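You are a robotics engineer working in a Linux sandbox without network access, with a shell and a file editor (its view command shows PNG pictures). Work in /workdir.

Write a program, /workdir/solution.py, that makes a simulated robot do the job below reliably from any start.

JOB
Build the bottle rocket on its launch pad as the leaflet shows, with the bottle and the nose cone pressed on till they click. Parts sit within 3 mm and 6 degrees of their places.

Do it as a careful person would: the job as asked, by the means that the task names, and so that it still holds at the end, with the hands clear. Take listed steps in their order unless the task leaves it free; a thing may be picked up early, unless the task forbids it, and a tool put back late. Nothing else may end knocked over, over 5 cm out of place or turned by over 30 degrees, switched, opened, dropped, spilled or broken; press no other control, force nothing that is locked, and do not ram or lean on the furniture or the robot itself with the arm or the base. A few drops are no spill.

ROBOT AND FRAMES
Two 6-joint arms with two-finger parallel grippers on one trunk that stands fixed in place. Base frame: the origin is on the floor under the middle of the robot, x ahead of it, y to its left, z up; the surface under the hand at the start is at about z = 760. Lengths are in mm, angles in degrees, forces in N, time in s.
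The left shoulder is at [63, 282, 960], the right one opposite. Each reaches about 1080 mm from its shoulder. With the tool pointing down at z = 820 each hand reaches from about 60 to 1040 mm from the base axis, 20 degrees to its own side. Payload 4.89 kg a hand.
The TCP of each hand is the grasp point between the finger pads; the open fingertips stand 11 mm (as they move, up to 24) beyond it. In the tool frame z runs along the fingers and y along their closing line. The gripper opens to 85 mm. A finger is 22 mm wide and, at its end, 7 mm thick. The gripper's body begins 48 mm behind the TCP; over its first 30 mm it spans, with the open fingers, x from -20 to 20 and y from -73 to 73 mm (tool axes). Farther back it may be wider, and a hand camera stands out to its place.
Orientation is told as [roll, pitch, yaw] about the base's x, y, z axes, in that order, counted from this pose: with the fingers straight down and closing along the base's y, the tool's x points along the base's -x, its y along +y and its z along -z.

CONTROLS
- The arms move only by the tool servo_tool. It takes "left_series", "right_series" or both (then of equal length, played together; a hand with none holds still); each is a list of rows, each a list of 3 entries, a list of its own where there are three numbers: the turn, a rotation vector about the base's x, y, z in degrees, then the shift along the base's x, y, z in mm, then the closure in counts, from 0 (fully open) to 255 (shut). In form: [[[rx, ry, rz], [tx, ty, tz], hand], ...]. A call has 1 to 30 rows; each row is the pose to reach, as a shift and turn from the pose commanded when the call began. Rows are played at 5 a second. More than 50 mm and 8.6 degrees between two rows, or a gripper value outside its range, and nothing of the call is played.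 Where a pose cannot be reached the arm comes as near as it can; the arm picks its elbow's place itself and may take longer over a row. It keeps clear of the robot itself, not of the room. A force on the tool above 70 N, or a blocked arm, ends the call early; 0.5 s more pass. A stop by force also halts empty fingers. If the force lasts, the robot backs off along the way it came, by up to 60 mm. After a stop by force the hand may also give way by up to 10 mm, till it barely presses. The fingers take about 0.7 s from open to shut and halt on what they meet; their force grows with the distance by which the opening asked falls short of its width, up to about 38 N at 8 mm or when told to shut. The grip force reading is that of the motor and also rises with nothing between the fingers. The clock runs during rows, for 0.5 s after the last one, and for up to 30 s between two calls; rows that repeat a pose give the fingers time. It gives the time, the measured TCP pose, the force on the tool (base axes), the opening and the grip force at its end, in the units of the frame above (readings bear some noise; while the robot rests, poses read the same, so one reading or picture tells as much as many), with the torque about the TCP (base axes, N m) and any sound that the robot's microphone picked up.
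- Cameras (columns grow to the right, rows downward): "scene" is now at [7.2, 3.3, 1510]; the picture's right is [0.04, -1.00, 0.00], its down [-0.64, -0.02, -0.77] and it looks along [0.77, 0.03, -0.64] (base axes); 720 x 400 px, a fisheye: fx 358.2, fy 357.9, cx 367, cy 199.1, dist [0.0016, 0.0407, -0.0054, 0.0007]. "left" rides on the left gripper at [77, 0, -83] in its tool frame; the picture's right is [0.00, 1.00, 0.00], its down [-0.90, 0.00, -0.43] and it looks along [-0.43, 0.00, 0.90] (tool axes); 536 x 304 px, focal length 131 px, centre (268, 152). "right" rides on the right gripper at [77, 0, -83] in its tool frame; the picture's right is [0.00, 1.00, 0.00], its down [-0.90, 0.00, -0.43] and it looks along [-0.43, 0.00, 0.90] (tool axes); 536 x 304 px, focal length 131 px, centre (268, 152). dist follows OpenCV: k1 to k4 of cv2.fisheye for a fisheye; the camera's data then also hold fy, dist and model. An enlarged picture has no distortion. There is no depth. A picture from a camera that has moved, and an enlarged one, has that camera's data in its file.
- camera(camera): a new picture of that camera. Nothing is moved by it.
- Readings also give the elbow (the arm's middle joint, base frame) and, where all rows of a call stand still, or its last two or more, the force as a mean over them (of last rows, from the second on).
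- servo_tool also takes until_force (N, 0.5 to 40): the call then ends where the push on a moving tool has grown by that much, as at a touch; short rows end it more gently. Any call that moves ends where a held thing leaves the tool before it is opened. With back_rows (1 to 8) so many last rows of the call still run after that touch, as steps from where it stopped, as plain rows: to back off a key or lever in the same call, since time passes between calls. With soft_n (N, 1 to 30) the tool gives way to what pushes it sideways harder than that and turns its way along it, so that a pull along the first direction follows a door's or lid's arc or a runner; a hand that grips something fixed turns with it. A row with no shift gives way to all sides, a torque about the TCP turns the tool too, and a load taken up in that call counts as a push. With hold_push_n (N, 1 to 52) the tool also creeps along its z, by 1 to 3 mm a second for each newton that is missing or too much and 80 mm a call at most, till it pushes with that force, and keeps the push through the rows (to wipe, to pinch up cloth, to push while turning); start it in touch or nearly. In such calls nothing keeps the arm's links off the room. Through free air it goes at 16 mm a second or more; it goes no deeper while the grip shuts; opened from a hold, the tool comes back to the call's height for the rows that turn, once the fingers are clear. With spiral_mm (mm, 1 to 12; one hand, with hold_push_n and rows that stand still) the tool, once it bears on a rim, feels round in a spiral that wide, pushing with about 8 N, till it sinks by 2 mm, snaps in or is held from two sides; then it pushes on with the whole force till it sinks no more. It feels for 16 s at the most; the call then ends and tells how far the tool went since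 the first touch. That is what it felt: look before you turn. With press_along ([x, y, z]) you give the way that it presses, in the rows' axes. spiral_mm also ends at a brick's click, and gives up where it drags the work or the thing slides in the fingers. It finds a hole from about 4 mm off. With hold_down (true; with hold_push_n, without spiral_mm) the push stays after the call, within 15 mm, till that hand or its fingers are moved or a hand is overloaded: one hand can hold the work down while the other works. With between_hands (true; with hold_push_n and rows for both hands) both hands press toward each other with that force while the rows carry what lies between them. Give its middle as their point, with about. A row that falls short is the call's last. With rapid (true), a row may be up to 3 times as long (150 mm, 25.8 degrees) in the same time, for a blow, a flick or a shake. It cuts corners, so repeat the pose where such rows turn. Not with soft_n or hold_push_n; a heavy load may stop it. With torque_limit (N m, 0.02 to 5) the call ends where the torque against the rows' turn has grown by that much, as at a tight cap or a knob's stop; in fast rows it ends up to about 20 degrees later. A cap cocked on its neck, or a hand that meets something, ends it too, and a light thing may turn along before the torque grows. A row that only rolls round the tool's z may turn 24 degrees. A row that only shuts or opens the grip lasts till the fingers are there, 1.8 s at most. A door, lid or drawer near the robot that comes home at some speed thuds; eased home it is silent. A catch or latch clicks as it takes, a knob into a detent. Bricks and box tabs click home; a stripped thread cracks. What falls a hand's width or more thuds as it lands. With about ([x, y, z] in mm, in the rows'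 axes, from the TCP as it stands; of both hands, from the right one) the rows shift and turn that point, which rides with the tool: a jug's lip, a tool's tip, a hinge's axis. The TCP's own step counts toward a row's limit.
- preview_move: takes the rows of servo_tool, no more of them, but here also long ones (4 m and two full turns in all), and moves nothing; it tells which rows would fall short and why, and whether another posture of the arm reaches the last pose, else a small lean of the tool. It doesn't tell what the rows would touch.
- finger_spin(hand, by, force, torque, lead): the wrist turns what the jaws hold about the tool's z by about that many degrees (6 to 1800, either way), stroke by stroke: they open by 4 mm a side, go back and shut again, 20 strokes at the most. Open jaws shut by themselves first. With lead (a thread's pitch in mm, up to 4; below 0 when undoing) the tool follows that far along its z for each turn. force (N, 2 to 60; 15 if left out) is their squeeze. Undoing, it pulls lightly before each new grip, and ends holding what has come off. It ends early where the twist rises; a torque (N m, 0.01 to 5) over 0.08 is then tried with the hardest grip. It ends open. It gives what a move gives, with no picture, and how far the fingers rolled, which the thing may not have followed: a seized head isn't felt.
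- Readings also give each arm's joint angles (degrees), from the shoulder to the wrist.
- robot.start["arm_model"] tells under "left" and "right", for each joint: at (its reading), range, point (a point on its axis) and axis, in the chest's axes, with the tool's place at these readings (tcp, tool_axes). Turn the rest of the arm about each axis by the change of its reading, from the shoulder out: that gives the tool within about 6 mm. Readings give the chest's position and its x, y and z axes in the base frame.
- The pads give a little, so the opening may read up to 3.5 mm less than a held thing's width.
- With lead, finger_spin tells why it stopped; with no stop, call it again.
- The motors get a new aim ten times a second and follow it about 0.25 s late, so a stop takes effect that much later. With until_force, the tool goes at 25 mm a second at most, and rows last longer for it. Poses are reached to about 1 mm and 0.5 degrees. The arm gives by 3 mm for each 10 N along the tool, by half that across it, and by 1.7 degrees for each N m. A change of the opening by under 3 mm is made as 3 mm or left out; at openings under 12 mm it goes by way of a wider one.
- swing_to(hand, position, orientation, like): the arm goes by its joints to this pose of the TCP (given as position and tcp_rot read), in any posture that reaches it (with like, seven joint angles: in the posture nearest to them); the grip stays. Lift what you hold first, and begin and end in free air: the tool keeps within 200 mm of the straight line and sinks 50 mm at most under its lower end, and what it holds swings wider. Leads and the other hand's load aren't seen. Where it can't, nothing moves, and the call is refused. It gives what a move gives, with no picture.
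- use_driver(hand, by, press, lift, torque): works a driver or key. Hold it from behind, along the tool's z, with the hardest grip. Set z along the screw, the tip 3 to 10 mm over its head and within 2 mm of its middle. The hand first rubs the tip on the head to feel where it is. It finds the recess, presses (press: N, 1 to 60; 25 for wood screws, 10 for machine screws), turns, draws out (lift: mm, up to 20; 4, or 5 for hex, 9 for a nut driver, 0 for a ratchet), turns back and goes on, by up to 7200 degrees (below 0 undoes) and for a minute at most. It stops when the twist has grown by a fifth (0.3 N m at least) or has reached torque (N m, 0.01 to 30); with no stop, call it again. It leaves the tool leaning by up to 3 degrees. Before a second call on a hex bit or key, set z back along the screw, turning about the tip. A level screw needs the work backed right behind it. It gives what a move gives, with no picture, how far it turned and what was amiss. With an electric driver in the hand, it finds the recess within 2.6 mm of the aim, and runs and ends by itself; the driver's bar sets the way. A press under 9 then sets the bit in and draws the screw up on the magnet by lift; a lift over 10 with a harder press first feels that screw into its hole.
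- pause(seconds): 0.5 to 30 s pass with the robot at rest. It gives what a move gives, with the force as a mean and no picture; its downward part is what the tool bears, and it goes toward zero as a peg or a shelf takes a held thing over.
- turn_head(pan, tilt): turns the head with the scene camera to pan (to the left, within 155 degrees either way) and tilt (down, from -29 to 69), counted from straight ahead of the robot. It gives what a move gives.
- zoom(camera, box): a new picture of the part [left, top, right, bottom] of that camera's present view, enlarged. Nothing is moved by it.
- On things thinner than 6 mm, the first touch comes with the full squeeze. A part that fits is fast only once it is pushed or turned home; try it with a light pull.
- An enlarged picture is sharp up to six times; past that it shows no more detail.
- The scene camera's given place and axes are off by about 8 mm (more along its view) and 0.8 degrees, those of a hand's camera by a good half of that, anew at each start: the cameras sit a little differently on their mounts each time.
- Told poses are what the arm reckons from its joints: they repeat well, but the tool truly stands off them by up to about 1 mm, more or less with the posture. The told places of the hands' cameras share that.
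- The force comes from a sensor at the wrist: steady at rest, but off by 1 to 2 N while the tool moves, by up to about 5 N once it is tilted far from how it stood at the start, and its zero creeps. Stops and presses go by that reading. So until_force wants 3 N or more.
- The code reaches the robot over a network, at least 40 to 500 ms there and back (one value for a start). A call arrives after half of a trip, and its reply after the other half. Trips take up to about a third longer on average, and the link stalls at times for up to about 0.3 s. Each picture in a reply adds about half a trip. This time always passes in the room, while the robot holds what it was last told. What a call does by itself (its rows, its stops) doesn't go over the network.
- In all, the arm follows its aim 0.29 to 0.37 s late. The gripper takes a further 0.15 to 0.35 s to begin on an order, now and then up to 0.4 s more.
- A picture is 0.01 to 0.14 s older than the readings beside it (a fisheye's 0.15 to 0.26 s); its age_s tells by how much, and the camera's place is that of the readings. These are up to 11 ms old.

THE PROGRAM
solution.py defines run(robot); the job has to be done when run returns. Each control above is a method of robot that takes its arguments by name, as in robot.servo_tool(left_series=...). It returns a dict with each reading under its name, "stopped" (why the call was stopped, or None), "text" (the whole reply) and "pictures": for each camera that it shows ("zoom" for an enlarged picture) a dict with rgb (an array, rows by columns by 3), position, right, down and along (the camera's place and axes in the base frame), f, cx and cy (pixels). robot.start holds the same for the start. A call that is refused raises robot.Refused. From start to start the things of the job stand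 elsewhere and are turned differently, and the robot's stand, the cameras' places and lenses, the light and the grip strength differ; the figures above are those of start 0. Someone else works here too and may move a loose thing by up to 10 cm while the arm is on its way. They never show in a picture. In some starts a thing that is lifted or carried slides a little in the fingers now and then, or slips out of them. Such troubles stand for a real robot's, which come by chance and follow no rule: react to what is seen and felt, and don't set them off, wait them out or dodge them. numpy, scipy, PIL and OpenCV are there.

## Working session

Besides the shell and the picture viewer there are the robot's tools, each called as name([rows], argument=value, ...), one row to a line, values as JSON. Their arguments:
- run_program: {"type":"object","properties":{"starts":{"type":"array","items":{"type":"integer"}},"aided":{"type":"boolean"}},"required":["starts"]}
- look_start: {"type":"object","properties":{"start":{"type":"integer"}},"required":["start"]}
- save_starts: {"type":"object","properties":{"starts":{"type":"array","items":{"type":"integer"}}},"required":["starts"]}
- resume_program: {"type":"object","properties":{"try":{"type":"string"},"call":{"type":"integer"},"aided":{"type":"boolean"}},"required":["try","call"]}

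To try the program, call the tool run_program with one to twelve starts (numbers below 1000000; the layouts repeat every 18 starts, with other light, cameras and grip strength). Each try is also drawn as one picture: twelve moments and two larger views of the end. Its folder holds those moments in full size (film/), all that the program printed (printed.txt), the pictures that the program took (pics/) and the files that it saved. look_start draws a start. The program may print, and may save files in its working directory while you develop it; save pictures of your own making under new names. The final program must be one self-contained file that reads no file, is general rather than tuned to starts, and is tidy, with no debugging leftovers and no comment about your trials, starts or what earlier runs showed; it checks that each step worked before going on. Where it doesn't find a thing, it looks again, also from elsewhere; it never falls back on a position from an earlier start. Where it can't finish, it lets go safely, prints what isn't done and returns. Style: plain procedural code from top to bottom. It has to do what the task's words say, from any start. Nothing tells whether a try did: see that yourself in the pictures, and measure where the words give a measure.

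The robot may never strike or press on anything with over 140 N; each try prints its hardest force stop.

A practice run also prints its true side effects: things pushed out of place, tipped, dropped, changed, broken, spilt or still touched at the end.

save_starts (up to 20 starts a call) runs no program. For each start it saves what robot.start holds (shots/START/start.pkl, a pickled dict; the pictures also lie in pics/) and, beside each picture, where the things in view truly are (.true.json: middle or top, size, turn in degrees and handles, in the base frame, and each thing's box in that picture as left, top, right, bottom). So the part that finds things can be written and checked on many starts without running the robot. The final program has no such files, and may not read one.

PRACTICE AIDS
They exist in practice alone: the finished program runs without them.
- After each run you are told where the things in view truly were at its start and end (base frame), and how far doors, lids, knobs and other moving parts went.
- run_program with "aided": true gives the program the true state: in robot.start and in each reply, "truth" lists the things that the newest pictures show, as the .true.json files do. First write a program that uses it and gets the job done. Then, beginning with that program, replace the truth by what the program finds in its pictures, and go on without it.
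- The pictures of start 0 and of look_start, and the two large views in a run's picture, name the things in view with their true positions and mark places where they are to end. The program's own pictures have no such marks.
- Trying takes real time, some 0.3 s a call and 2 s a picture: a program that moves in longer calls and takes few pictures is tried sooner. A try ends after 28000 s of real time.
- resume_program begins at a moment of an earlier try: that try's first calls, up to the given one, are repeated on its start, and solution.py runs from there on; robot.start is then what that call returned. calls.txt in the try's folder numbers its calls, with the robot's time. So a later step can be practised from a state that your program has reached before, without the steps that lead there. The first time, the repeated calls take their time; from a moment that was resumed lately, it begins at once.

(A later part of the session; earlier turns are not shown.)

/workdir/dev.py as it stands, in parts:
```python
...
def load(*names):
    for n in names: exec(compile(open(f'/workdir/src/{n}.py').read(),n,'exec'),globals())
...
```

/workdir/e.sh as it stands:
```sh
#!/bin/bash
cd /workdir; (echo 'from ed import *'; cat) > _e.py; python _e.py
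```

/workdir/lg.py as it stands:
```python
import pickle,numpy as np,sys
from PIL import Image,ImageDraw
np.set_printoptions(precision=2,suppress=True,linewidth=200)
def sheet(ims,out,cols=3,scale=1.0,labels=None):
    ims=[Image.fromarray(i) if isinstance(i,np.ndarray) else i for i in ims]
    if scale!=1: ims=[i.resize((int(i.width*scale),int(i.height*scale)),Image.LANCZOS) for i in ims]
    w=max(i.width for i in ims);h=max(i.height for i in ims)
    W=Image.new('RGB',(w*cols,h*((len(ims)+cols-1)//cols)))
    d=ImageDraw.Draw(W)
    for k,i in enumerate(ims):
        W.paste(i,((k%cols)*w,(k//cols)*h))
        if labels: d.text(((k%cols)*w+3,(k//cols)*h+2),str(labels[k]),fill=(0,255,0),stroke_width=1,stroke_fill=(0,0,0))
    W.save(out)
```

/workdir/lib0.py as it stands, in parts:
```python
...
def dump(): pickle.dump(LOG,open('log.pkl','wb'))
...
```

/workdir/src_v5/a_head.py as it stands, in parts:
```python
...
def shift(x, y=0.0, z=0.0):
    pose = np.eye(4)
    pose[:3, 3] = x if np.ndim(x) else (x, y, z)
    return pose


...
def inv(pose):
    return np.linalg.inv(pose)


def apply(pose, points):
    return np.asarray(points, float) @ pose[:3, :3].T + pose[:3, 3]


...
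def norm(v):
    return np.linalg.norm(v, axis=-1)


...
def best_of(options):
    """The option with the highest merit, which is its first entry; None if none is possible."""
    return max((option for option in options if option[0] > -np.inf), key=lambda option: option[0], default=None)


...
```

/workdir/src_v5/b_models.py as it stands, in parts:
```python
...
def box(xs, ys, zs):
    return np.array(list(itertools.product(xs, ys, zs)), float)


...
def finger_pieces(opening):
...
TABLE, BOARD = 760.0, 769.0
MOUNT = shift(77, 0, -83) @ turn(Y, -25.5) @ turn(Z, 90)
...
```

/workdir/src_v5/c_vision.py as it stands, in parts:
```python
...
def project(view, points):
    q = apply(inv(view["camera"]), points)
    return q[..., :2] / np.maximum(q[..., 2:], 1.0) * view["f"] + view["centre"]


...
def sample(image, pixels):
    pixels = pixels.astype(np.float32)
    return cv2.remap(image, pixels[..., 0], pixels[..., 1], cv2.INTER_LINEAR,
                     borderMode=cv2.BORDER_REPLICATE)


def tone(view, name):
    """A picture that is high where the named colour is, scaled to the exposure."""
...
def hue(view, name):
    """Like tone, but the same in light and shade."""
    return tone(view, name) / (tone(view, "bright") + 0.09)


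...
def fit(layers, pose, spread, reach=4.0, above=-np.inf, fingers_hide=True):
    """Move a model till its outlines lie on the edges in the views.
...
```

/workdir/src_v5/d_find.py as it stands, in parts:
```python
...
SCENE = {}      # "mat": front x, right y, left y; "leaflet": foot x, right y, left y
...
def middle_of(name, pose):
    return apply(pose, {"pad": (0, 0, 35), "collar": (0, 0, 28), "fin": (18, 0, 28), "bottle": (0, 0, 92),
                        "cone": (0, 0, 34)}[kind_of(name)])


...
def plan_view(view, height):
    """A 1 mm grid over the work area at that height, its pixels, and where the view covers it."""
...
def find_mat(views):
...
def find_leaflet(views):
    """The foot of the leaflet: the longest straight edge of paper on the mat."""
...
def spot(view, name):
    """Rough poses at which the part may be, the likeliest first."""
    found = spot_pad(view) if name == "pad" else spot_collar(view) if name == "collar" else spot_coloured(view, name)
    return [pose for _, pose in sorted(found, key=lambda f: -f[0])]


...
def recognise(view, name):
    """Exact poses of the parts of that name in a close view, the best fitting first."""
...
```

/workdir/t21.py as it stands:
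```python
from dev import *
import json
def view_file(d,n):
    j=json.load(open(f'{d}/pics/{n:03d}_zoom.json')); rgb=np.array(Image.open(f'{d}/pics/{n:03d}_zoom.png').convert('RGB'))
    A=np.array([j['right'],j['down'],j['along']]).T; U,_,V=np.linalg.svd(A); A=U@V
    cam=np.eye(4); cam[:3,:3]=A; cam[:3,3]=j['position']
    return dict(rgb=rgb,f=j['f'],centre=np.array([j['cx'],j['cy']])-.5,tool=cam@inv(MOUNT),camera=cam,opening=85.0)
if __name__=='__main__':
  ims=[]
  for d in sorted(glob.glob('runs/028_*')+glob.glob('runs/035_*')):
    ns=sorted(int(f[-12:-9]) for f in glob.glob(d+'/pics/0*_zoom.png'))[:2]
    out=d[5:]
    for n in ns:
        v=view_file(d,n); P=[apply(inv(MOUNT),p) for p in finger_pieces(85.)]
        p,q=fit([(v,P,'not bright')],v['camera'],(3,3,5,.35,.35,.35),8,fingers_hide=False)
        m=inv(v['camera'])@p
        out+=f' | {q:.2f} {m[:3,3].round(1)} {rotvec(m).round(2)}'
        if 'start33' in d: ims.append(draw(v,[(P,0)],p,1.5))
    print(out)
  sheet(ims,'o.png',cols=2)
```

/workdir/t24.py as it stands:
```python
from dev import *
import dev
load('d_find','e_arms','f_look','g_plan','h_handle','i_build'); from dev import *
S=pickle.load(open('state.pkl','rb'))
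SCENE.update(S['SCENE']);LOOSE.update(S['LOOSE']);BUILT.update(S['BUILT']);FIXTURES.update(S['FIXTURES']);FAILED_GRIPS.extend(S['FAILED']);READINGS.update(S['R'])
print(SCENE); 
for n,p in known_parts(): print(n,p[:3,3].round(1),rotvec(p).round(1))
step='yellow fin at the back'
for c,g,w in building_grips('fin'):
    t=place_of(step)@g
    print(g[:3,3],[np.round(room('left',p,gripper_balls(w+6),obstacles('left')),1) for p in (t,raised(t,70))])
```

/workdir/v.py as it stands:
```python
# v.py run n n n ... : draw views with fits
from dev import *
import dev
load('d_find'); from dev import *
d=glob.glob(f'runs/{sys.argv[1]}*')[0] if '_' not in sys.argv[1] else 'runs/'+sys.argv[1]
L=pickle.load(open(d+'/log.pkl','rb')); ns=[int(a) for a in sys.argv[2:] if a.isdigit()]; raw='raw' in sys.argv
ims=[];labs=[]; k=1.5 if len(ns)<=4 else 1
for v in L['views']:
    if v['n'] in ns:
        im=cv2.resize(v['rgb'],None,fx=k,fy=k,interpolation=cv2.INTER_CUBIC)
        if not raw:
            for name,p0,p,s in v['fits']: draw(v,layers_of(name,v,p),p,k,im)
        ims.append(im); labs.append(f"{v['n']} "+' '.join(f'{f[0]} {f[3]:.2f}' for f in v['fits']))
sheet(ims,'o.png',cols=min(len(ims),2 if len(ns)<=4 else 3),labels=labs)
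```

```bash
cd /workdir; sed -i "s#open('state.pkl'#open(sys.argv[1]#" t24.py; python t24.py runs/039_start57/state.pkl; python v.py 039_start57 9 11 raw
```

```text
{'mat': (np.float64(727.8496104833727), np.float64(-386.66857562287214), np.float64(283.9270438058207)), 'leaflet': (np.float64(827.8496104833727), np.float64(-79.66857562287214), np.float64(36.33142437712786))}
yellow fin [629.5 110.5 760. ] [0.  0.  0.1]
bottle [ 910.3 -143.8  796.6] [ 98.6  46.5 -96.1]
cone [ 773.8 -223.5  769.1] [-0.  0.  0.]
pad [818.5 -21.1 761. ] [ 0.  -0.2  0. ]
collar [818.5 -21.1 789.9] [ 0.3 -0.1  0. ]
red fin on the left [818.5   2.9 793.1] [-0.   0.1 90. ]
red fin on the right [818.6 -45.2 793. ] [  0.2   0.4 -90. ]
yellow fin in front [794.5 -21.2 792.8] [   0.2    0.4 -180. ]
[21.  0. 48.] [array([  1.1, -10.7]), array([-12.4,  24.3])]
[21.  0. 48.] [array([ 24.3, -12.1]), array([11.4, 22.9])]
[21.  0. 48.] [array([ 46.4, -13.2]), array([34.4, 21.8])]
[21.  0. 48.] [array([ 85.9, -14.9]), array([76.5, 20.1])]
[21.  0. 48.] [array([112.1, -15.7]), array([105.8,  19.3])]
[24.  0. 48.] [array([-25.6, -11.8]), array([-39.3,  23.2])]
[26.  0. 48.] [array([-51.8, -11.9]), array([-65.6,  23.1])]
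```

View /workdir/o.png

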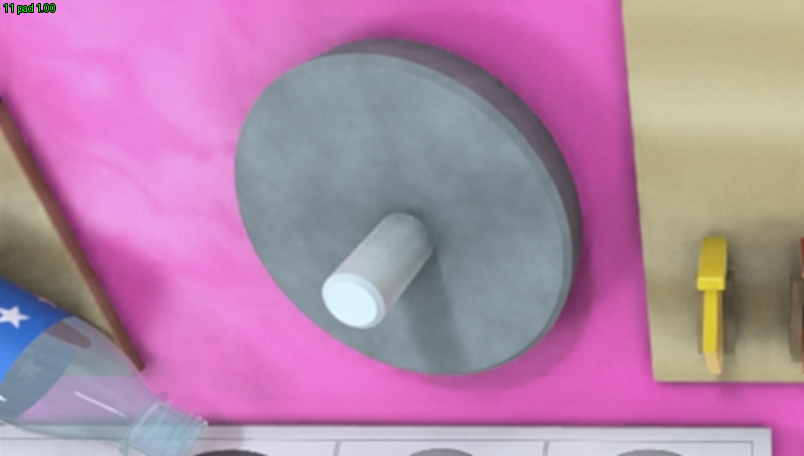

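```bash
cd /workdir; cat > t25.py <<'EOF'
from t21 import *
import dev
load('d_find'); from dev import *
def survey_views(d):
    ns=sorted(int(f[-12:-9]) for f in glob.glob(d+'/pics/0[01]*_zoom.png'))
    V=[view_file(d,n) for n in ns[:8]]
    wide=[k for k,v in enumerate(V) if v['f']<140]
    M={}
    for h,v in zip(('left','right'),V[:2]):
        P=[apply(inv(MOUNT),p) for p in finger_pieces(85.)]
        q,p=best_of((lambda r:(r[1]-norm(o)/200,r[0]))(fit([(v,P,'not bright')],v['camera']@shift(o),(3,3,5,.35,.35,.35),8,fingers_hide=False)) for o in box((0,),(0,5,-5),(0,9,-9)))
        M[h]=MOUNT@inv(p)@v['camera']
    k=wide[0]; out=V[k:k+4]
    for v,h in zip(out,('left','right','right','left')): v['camera']=v['tool']@M[h]
    return out
if __name__=='__main__':
  D={}
  for d in sorted(sum((glob.glob(f'runs/{r}_*') for r in ('033','034','035','037','038')),[])):
    D[d[5:]]=survey_views(d)
  pickle.dump(D,open('surveys.pkl','wb'))
EOF
python t25.py; cat > t26.py <<'EOF'
from dev import *
import dev
load('d_find'); from dev import *
D=pickle.load(open('surveys.pkl','rb')); out=[]
for k,V in D.items():
    SCENE['mat']=m=find_mat(V[:2]); l=find_leaflet(V[2:])
    out.append(f"{k[9:]}:"+(f"{l[0]-m[0]:.0f},{l[1]-m[1]:.0f},{m[2]-l[2]:.0f}" if l else 'None'))
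print('  '.join(out))
V=D['038_start57']; SCENE['mat']=m=find_mat(V[:2]); ims=[]
for v in V[2:]:
    g,px,c=plan_view(v,TABLE); im=sample(v['rgb'],px)*c[...,None]
    p=c&(sample(hue(v,'grey'),px)>-.26)&(sample(tone(v,'white'),px)>.45)
    im2=im.copy(); im2[p]=(0,255,0); ims+=[im[250:620,100:850],im2[250:620,100:850]]
sheet(ims,'o.png',cols=2)
EOF
python t26.py
```

```text
1:188,67,168  12:197,80,162  4:196,80,166  6:197,80,161  7:195,80,163  8:195,80,163  1:188,67,168  13:194,54,171  16:193,85,163  4:197,80,166  6:197,81,161  9:195,80,162  30:194,81,161  31:196,64,167  32:195,78,162  33:195,80,162  34:196,82,163  35:194,83,163  36:189,88,153  37:186,70,169  38:197,79,164  39:196,82,163  40:199,85,166  41:187,94,150  42:196,79,163  43:195,78,161  44:195,82,169  45:197,80,162  46:196,81,165  47:197,79,166  48:195,79,164  49:197,55,166  50:195,75,163  51:195,77,158  52:197,84,165  53:197,84,160  54:193,89,156  55:190,69,172  56:197,79,162  57:100,307,248  58:198,83,165  59:187,97,152  60:197,82,164  61:196,80,161  62:196,76,161  63:196,83,163  64:194,89,169  65:193,78,167
```

View /workdir/o.png

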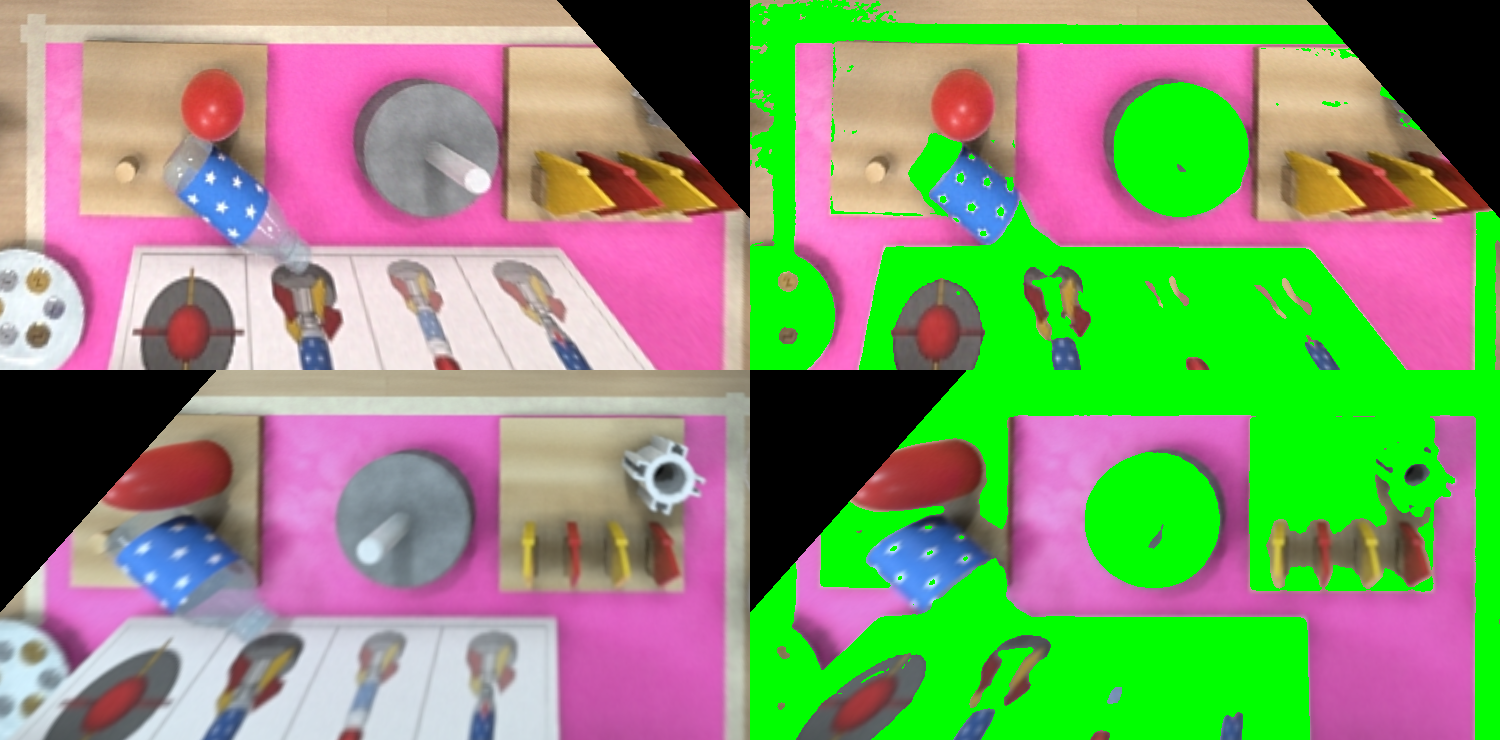

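```bash
cd /workdir; ./e.sh <<'EOF'
cut('d','def find_leaflet(views):','def spot_pad(view):','''def find_leaflet(views):
    """The foot of the leaflet: the longest straight edge at which the mat gives way to paper."""
    edge = mat = False
    front, right, left = SCENE["mat"]
    for view in views:
        grid, pixels, covered = plan_view(view, TABLE)
        covered &= (grid[..., 0] > front + 100) & (grid[..., 1] > right) & (grid[..., 1] < left)
        paper = covered & (sample(hue(view, "grey"), pixels) > -0.3) & (sample(tone(view, "white"), pixels) > 0.45)
        pink = covered & (sample(hue(view, "pink"), pixels) > 0.15)
        edge |= paper[8:] & pink[:-8]
        mat |= pink
    length = np.convolve(edge.sum(1), np.ones(5) / 5, "same")
    if length.max() < 120:
        return None
    row = length.argmax() + 4
    ys, middle = grid[0, mat[row + 8], 1], np.median(grid[0, edge[row - 4], 1])
    return grid[row, 0, 0], max(ys[ys < middle], default=right), min(ys[ys > middle], default=left)


''')
EOF
grep -c "def spot_pad" src/d_find.py
cat > t27.py <<'EOF'
from dev import *
import dev
load('d_find'); from dev import *
D=pickle.load(open('surveys.pkl','rb')); out=[]; cols=[]; ref={}
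for k,V in D.items():
    V=[{a:v[a] for a in('rgb','f','centre','tool','camera','opening')} for v in V]
    SCENE['mat']=m=find_mat(V[:2]); l=find_leaflet(V[2:]); ref[k]=(m,l)
    out.append((l[0]-m[0],l[1]-m[1],m[2]-l[2]))
    for v in V[2:]:
        P=box([m[0]-60,m[0]-80],np.linspace(-30,30,20)+v['camera'][1,3],[TABLE]); c=np.median(sample(v['rgb'],project(v,P)[None])[0],0); cols.append(c)
out=np.array(out); print(out.min(0),out.max(0), [round(x) for x in np.subtract(ref['038_start57'][1][0],[ref['038_start57'][0][0]])])
cols=np.array(cols,float); r=np.c_[cols[:,1],np.log(cols[:,0]/cols[:,1]),np.log(cols[:,2]/cols[:,1])]
print('table colour G, log R/G, log B/G',r.mean(0),r.std(0),r.min(0),r.max(0))
pickle.dump((ref,dict(zip(D,cols.reshape(-1,2,3))),cols.mean(0)),open('ref.pkl','wb'))
EOF
python t27.py
```

```text
1
[186.   55.  149.8] [206.    97.   171.64] [197]
table colour G, log R/G, log B/G [159.44   0.19  -0.25] [13.79  0.04  0.04] [127.     0.06  -0.32] [203.5    0.26  -0.15]
```

```bash
cd /workdir; cat > t28.py <<'EOF'
from t25 import *
import dev, multiprocessing as mp
load('d_find'); from dev import *
cv2.setNumThreads(1)
D=pickle.load(open('surveys.pkl','rb'))
KEYS=('rgb','f','centre','tool','camera','opening')
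NAMES={'left':["pad","collar","red fin","yellow fin"],'right':["bottle","cone"]}
def cast(v,g):
    w={a:v[a] for a in KEYS}; w['rgb']=np.clip(v['rgb']*g,0,255).astype(np.uint8); return w
def pipeline(V,C,G):
    V=[cast(v,G[h]) for v,h in zip(V,('left','right','right','left'))]
    SCENE.clear(); SCENE['mat']=find_mat(V[:2]); SCENE['leaflet']=SCENE['mat'] and find_leaflet(V[2:])
    if not SCENE['leaflet']: return dict(SCENE),[],[]
    rough=[(n,middle_of(n,p)) for h,v in(('right',V[2]),('left',V[3])) for n in NAMES[h] for p in spot(v,n)]
    fine=[]
    for h,c in C:
        c=cast(c,G[h]); fine+=[(n,middle_of(n,p),p) for n in NAMES[h] for p in recognise(c,n)]
    return dict(SCENE),rough,fine
def job(k):
    V=D[k]; d='runs/'+k; ns=sorted(int(f[-12:-9]) for f in glob.glob(d+'/pics/0[01]*_zoom.png')); C=[]
    for n in ns:
        v=view_file(d,n)
        for h,s in(('right',V[2]),('left',V[3])):
            if norm((v['tool']-s['tool'])[:3,3])<1 and v['f']>1.5*s['f']: v['camera']=s['camera']; C.append((h,v))
    one=np.ones(3); S0,R0,F0=pipeline(V,C,{'left':one,'right':one}); U=[]
    for n,m,p in F0:
        if not any(n==a and norm(m-b)<20 for a,b,_ in U): U.append((n,m,p))
    rng=np.random.default_rng(abs(hash(k[9:]+'')) % 1000 if 0 else int(k[9:])+int(k[:3])); msg=[] if len(U)==8 else [f'base{len(U)}']
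    for t in range(4):
        G={h:np.exp(rng.normal(0,(.06,.03,.06))+rng.normal(0,.12)) for h in NAMES}; S,R,F=pipeline(V,C,G); e=[]
        if not S.get('leaflet') or abs(np.subtract(S['leaflet'],S0['leaflet'])).max()>25 or abs(np.subtract(S['mat'],S0['mat'])).max()>25: e.append(f"scene{np.round(S['mat']) if S['mat'] else None}{np.round(S0['mat'])}{S['leaflet'] and np.round(S['leaflet'])}")
        else:
            for n,m,p in U:
                if not any(n==a and norm(m-b)<25 for a,b in R): e.append('wide-'+n)
                if not any(n==a and norm(m-b)<3 and p[:3,2]@q[:3,2]>.9 for a,b,q in F): e.append('close-'+n)
            e+=['false-'+a for a,b,q in F if not any(n==a and norm(m-b)<20 for n,m,_ in U)]
        if e: msg.append(f"{sorted(set(e))} L{G['left'].round(2)} R{G['right'].round(2)}")
    return k,msg
if __name__=='__main__':
    with mp.Pool(6) as P:
        for k,msg in P.map(job,[k for k in D if k[:3] in('035','037','038')]):
            for m in msg: print(k,m)
EOF
nproc; time OMP_NUM_THREADS=1 OPENBLAS_NUM_THREADS=1 python t28.py
```

```text
2
035_start31 base9
035_start31 ['scene[ 679. -343.  341.][ 682. -346.  336.][ 881. -256.  171.]'] L[0.94 0.86 0.82] R[0.92 0.87 1.01]
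035_start35 base9
035_start37 base9
035_start37 ['wide-red fin'] L[0.77 0.82 0.85] R[1.05 1.11 1.21]
035_start37 ['wide-red fin'] L[0.89 0.88 0.84] R[0.81 0.81 0.78]
035_start37 ['wide-red fin'] L[1.12 1.1  1.05] R[1.02 0.96 0.94]
035_start37 ['wide-red fin'] L[1.13 1.05 1.15] R[1.11 1.14 1.07]
035_start40 base9
035_start40 ['wide-red fin', 'wide-yellow fin'] L[0.99 1.07 1.08] R[1.17 1.14 1.17]
035_start40 ['close-bottle'] L[0.94 0.84 0.8 ] R[0.87 0.85 0.94]
035_start40 ['wide-yellow fin'] L[0.95 0.95 0.99] R[1.11 1.14 1.23]
037_start42 base9
037_start42 ['wide-red fin'] L[0.97 0.92 0.96] R[1.15 1.07 0.96]
037_start42 ['wide-red fin'] L[0.91 0.96 0.98] R[1.08 1.03 1.08]
037_start42 ['wide-red fin'] L[0.87 0.97 0.94] R[0.84 0.79 0.9 ]
037_start42 ['wide-yellow fin'] L[0.92 1.03 1.14] R[1.   1.03 1.04]
037_start44 base9
037_start44 ['close-yellow fin'] L[1.19 1.2  1.1 ] R[1.01 0.96 0.96]
037_start46 base9
037_start46 ['wide-yellow fin'] L[0.97 1.05 1.11] R[1.03 0.96 1.02]
037_start49 base9
037_start49 ['close-red fin'] L[0.99 1.08 1.14] R[0.97 1.03 1.04]
037_start50 ['false-red fin'] L[0.99 0.91 0.99] R[0.86 0.89 0.83]
037_start51 ['close-pad', 'wide-pad'] L[0.98 0.86 0.82] R[0.91 0.95 1.05]
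037_start52 ['wide-yellow fin'] L[1.01 1.03 1.11] R[1.07 1.02 1.05]
037_start52 ['wide-yellow fin'] L[0.9  0.85 0.93] R[1.05 1.04 1.01]
037_start52 ['wide-red fin', 'wide-yellow fin'] L[0.96 1.06 1.09] R[1.05 0.97 0.95]
037_start53 base9
037_start53 ['wide-red fin'] L[1.19 1.05 1.06] R[1.13 1.16 1.28]
037_start53 ['wide-red fin'] L[1.26 1.21 1.22] R[0.93 0.95 0.97]
037_start53 ['wide-red fin'] L[0.82 0.74 0.76] R[0.86 0.81 0.77]
037_start53 ['wide-red fin'] L[0.9  0.88 0.85] R[0.94 0.89 0.79]
038_start55 base9
038_start55 ['wide-red fin'] L[1.15 1.05 1.16] R[1.15 1.08 1.03]
038_start55 ['wide-red fin'] L[1.1  1.12 1.21] R[1.11 1.16 1.26]
038_start55 ['wide-red fin'] L[0.97 0.92 0.86] R[0.81 0.8  0.88]
038_start55 ['wide-red fin'] L[0.97 0.93 0.93] R[1.11 1.   1.12]
038_start57 base9
038_start57 ['close-pad', 'close-yellow fin', 'wide-pad', 'wide-red fin', 'wide-yellow fin'] L[1.   1.01 1.15] R[1.   1.08 1.09]
038_start57 ['wide-yellow fin'] L[1.02 0.96 0.99] R[0.87 1.06 1.06]
038_start57 ['close-yellow fin', 'wide-yellow fin'] L[0.98 0.91 0.95] R[1.09 1.02 1.06]
038_start57 ['close-yellow fin', 'wide-red fin', 'wide-yellow fin'] L[0.95 1.01 1.03] R[0.92 0.92 0.89]
038_start58 base9
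038_start58 ['wide-red fin', 'wide-yellow fin'] L[0.76 0.84 0.77] R[1.1  1.19 1.07]
038_start58 ['wide-yellow fin'] L[1.05 1.06 1.13] R[1.14 1.16 1.11]
038_start58 ['wide-yellow fin'] L[1.1  1.06 1.12] R[0.96 1.08 1.06]
038_start59 ['wide-red fin', 'wide-yellow fin'] L[0.94 1.04 1.02] R[0.73 0.79 0.82]
038_start60 base9
038_start60 ['wide-red fin', 'wide-yellow fin'] L[1.02 1.05 1.12] R[1.1  1.11 1.05]
038_start60 ['wide-red fin'] L[1.07 1.05 1.01] R[1.16 1.06 1.  ]
038_start60 ['wide-red fin'] L[0.91 0.98 0.94] R[1.38 1.34 1.3 ]
038_start60 ['wide-red fin'] L[1.16 1.14 1.14] R[0.91 0.91 0.9 ]
038_start62 base9
038_start64 base9
038_start64 ['wide-red fin', 'wide-yellow fin'] L[0.75 0.9  0.94] R[1.11 1.11 1.1 ]
038_start64 ['wide-yellow fin'] L[1.15 1.15 1.24] R[1.11 1.15 1.05]
real	5m25.158s
user	10m12.172s
sys	0m21.482s
```

```bash
cd /workdir && ls && cat mk.sh && wc -l src/* && cat src/c_vision*
```

```text
__pycache__
_e.py
ba.py
body.py
dev.py
e.sh
ed.py
joint.pkl
lg.py
lib0.py
meas.py
mk.sh
mont.py
o.png
o1.png
o2.png
p.sh
pics
q.sh
ref.pkl
runs
shots
show_truth.py
solution.py
solution_v3_12of12.py
solution_v4.py
solution_v5.py
src
src_v1
src_v2
src_v3
src_v4
src_v5
start0
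surveys.pkl
t1.py
t10.py
t11.py
t12.py
t13.py
t14.py
t15.py
t16.py
t17.py
t18.py
t19.py
t2.py
t20.py
t21.py
t22.py
t23.py
t24.py
t25.py
t26.py
t27.py
t28.py
t3.py
t4.py
t5.py
t6.py
t7.py
t8.py
t9.py
tail.py
v.py
x.sh
x1.py
x2.py
x3.py
x4.py
x5.py
xb.pkl
#!/bin/bash
cd /workdir
cat src/*.py > solution.py
if [ "$1" = final ]; then sed -i '/# DEV$/d' solution.py; fi
if [ "$1" != final ]; then echo "_TRACE=['take','set_in','search','get_bearings','calibrate','line_up','slide_on','seat','watch_place','put_down','find_pad','press_down','drag_out']" >> solution.py; cat tail.py >> solution.py; fi
python -m py_compile solution.py && wc -l solution.py
   73 src/a_head.py
   90 src/b_models.py
  164 src/c_vision.py
  351 src/d_find.py
  179 src/e_arms.py
  213 src/f_look.py
  173 src/g_plan.py
  142 src/h_handle.py
  213 src/i_build.py
 1598 total
# ---------------------------------------------------------------- pictures

def project(view, points):
    q = apply(inv(view["camera"]), points)
    return q[..., :2] / np.maximum(q[..., 2:], 1.0) * view["f"] + view["centre"]


def on_level(view, pixels, height):
    """Where the rays through these pixels reach that height."""
    q = (np.asarray(pixels, float) - view["centre"]) / view["f"]
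    rays = np.concatenate([q, np.ones_like(q[..., :1])], -1) @ view["camera"][:3, :3].T
    eye = view["camera"][:3, 3]
    return eye + rays * (height - eye[2]) / np.minimum(rays[..., 2:], -0.05)


def sample(image, pixels):
    pixels = pixels.astype(np.float32)
    return cv2.remap(image, pixels[..., 0], pixels[..., 1], cv2.INTER_LINEAR,
                     borderMode=cv2.BORDER_REPLICATE)


def tone(view, name):
    """A picture that is high where the named colour is, scaled to the exposure."""
    if name.startswith("not "):
        return -tone(view, name[4:])
    if name not in view:
        rgb = cv2.GaussianBlur(view["rgb"].astype(np.float32), (0, 0), 0.7)
        if name in ("pale", "colourless"):
            rgb *= 255 / rgb[rgb.min(2) >= np.percentile(rgb.min(2), 97)].mean(0)
        r, g, b = cv2.split(rgb)
        high, low = np.maximum(np.maximum(r, g), b), np.minimum(np.minimum(r, g), b)
        level = float(np.percentile(low, 99.5) if name in ("white", "pale", "colourless") else np.percentile(high, 90))
        view[name] = {
            "red": r - g - 1.5 * np.maximum(b - g, 0),
            "yellow": np.minimum(r, 1.6 * g) - b,
            "blue": 2 * (b - np.maximum(r, g)),
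            "pink": np.minimum(r, b) - g,
            "grey": low - high,
            "white": low,
            "pale": 2 * low - high,
            "colourless": 6 * low - 5 * high,
            "bright": high,
        }[name] / max(level, 1.0)
    return view[name]


def hue(view, name):
    """Like tone, but the same in light and shade."""
    return tone(view, name) / (tone(view, "bright") + 0.09)


def hidden_by_fingers(view, points):
    """Which points lie behind the fingers of the camera's own hand."""
    to_tool = inv(view["tool"])
    eye = apply(to_tool, view["camera"][:3, 3])
    rays = apply(to_tool, points) - eye + 1e-9
    hidden = np.zeros(len(rays), bool)
    half, tip = view["opening"] / 2, fingertip(view["opening"])
    for low, high in (((-12, half + 0.5, -90), (12, half + 7, tip + 1)),
                      ((-12, half + 5, -90), (12, half + 14, tip - 7)),
                      ((-20, half + 1, -90), (20, half + 32, tip - 35)),
                      ((-21, 0, -150), (21, 75, -50))):
        for side in (1, -1):
            a, b = ((np.multiply(c, (1, side, 1)) - eye) / rays for c in (low, high))
            enter, leave = np.minimum(a, b).max(1), np.maximum(a, b).min(1)
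            hidden |= (enter < leave) & (enter < 1) & (leave > 0)
    return hidden


def silhouette(view, pieces, pose):
    mask = np.zeros(view["rgb"].shape[:2], np.uint8)
    for piece in pieces:
        hull = cv2.convexHull((project(view, apply(pose, piece)) * 16).astype(np.int32))
        cv2.fillConvexPoly(mask, hull, 1, shift=4)
    return mask


def area_of(view, pieces, pose, margin):
    """The silhouette, grown by that many mm."""
    depth = max(apply(inv(view["camera"]) @ pose, np.vstack(pieces).mean(0))[2], 60)
    size = 2 * int(np.ceil(margin * view["f"] / depth)) + 1
    return cv2.dilate(silhouette(view, pieces, pose), np.ones((size, size)))


def outline(view, pieces, pose):
    """Points of the model on its outline in this view, with the outward normals in the picture."""
    points, normals = [], []
    for piece in pieces:
        pixels = project(view, apply(pose, piece))
        a = cv2.convexHull(pixels.astype(np.float32), returnPoints=False).ravel()
        b = np.roll(a, -1)
        sides = pixels[b] - pixels[a]
        lengths = norm(sides) + 1e-9
        ends = np.cumsum(lengths)
        marks = np.arange(1.0, ends[-1], max(3.0, ends[-1] / 500))
        k = np.searchsorted(ends, marks)
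        part = (1 - (ends[k] - marks) / lengths[k])[:, None]
        points.append(piece[a[k]] * (1 - part) + piece[b[k]] * part)
        normals.append(sides[k, ::-1] * (1, -1) / lengths[k, None])
    points, normals = np.vstack(points), np.vstack(normals)
    pixels = project(view, apply(pose, points))
    size = np.array(view["rgb"].shape[1::-1])
    keep = ((pixels > 3) & (pixels < size - 4)).all(1)
    if keep.any():
        keep &= sample(silhouette(view, pieces, pose), (pixels + 2.5 * normals)[None])[0] == 0
    return points[keep], normals[keep]


def find_edges(image, pixels, normals, reach):
    """For each pixel: how far along its normal the picture falls most steeply, and by how much."""
    steps = np.arange(-reach - 3, reach + 3.01, 0.5)
    profile = sample(image, pixels[:, None] + normals[:, None] * steps[:, None])
    fall = profile[:, :-4] - profile[:, 4:]
    steps = steps[2:-2]
    k = (fall * np.exp(-0.5 * (steps / (reach + 1)) ** 2))[:, 4:-4].argmax(1) + 4
    rows, near = np.arange(len(k))[:, None], k[:, None] + np.arange(-4, 5)
    peak = np.maximum(fall[rows, near] - 0.5 * fall[rows, k[:, None]], 0) + 1e-9
    drop = profile[rows, k[:, None] - 3] - profile[rows, k[:, None] + 7]
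    return (peak * steps[near]).sum(1) / peak.sum(1), drop[:, 0]


def fit(layers, pose, spread, reach=4.0, above=-np.inf, fingers_hide=True):
    """Move a model till its outlines lie on the edges in the views.

    Each layer is a view, convex pieces and their colour. spread tells how far the pose may be
    off along and about its own axes; reach is how far edges are sought at first; only the
    outlines above that height count. Returns the pose and the share of them that found an edge.
    """
    start, spread = pose, np.asarray(spread, float)
    for reach in np.maximum(reach * np.array([1, 1, 0.6, 0.35, 0.2, 0.1, 0.1]), 0.5):
        rows, gaps, scales, strong = [], [], [], []
        for view, pieces, colour in layers:
            points, normals = outline(view, pieces, pose)
            seen = apply(pose, points)[:, 2] > above
            if fingers_hide:
                seen &= ~hidden_by_fingers(view, apply(pose, points))
            if "covered" in view and len(points):
                seen &= sample(view["covered"], project(view, apply(pose, points))[None])[0] == 0
            points, normals = points[seen], normals[seen]
            if len(points) < 5:
                continue
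            pixels = project(view, apply(pose, points))
            per_mm = view["f"] / max(np.median(apply(inv(view["camera"]) @ pose, points)[:, 2]), 30)
            width = max(2.0, np.round(reach * per_mm))
            gap, drop = find_edges(tone(view, colour), pixels, normals, width)
            nudges = [shift(a * 0.01) for a in (X, Y, Z)] + [turn(a, 0.01) for a in (X, Y, Z)]
            rows.append(np.stack([((project(view, apply(pose @ n, points)) - pixels) * normals).sum(1)
                                  for n in nudges], 1) / 0.01)
            gaps.append(gap)
            scales.append(np.full(len(gap), max(0.7, width / 3)))
            strong.append(drop > 0.07)
        if not rows:
            return start, 0.0
        rows, gaps, scales, strong = map(np.concatenate, (rows, gaps, scales, strong))
        moved = inv(start) @ pose
        moved, step = np.r_[moved[:3, 3], rotvec(moved)], np.zeros(6)
        for _ in range(6):
            weight = strong / (1 + ((gaps - rows @ step) / scales) ** 2) / (2 * scales) ** 2 * min(1, 60 / len(gaps))
            step = np.linalg.solve((rows.T * weight) @ rows + np.diag(spread ** -2),
                                   (rows.T * weight) @ gaps - moved / spread ** 2)
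        pose = pose @ shift(step[:3]) @ turn(step[3:])
    return pose, float(np.mean(strong & (abs(gaps - rows @ step) < 1.5)))
```

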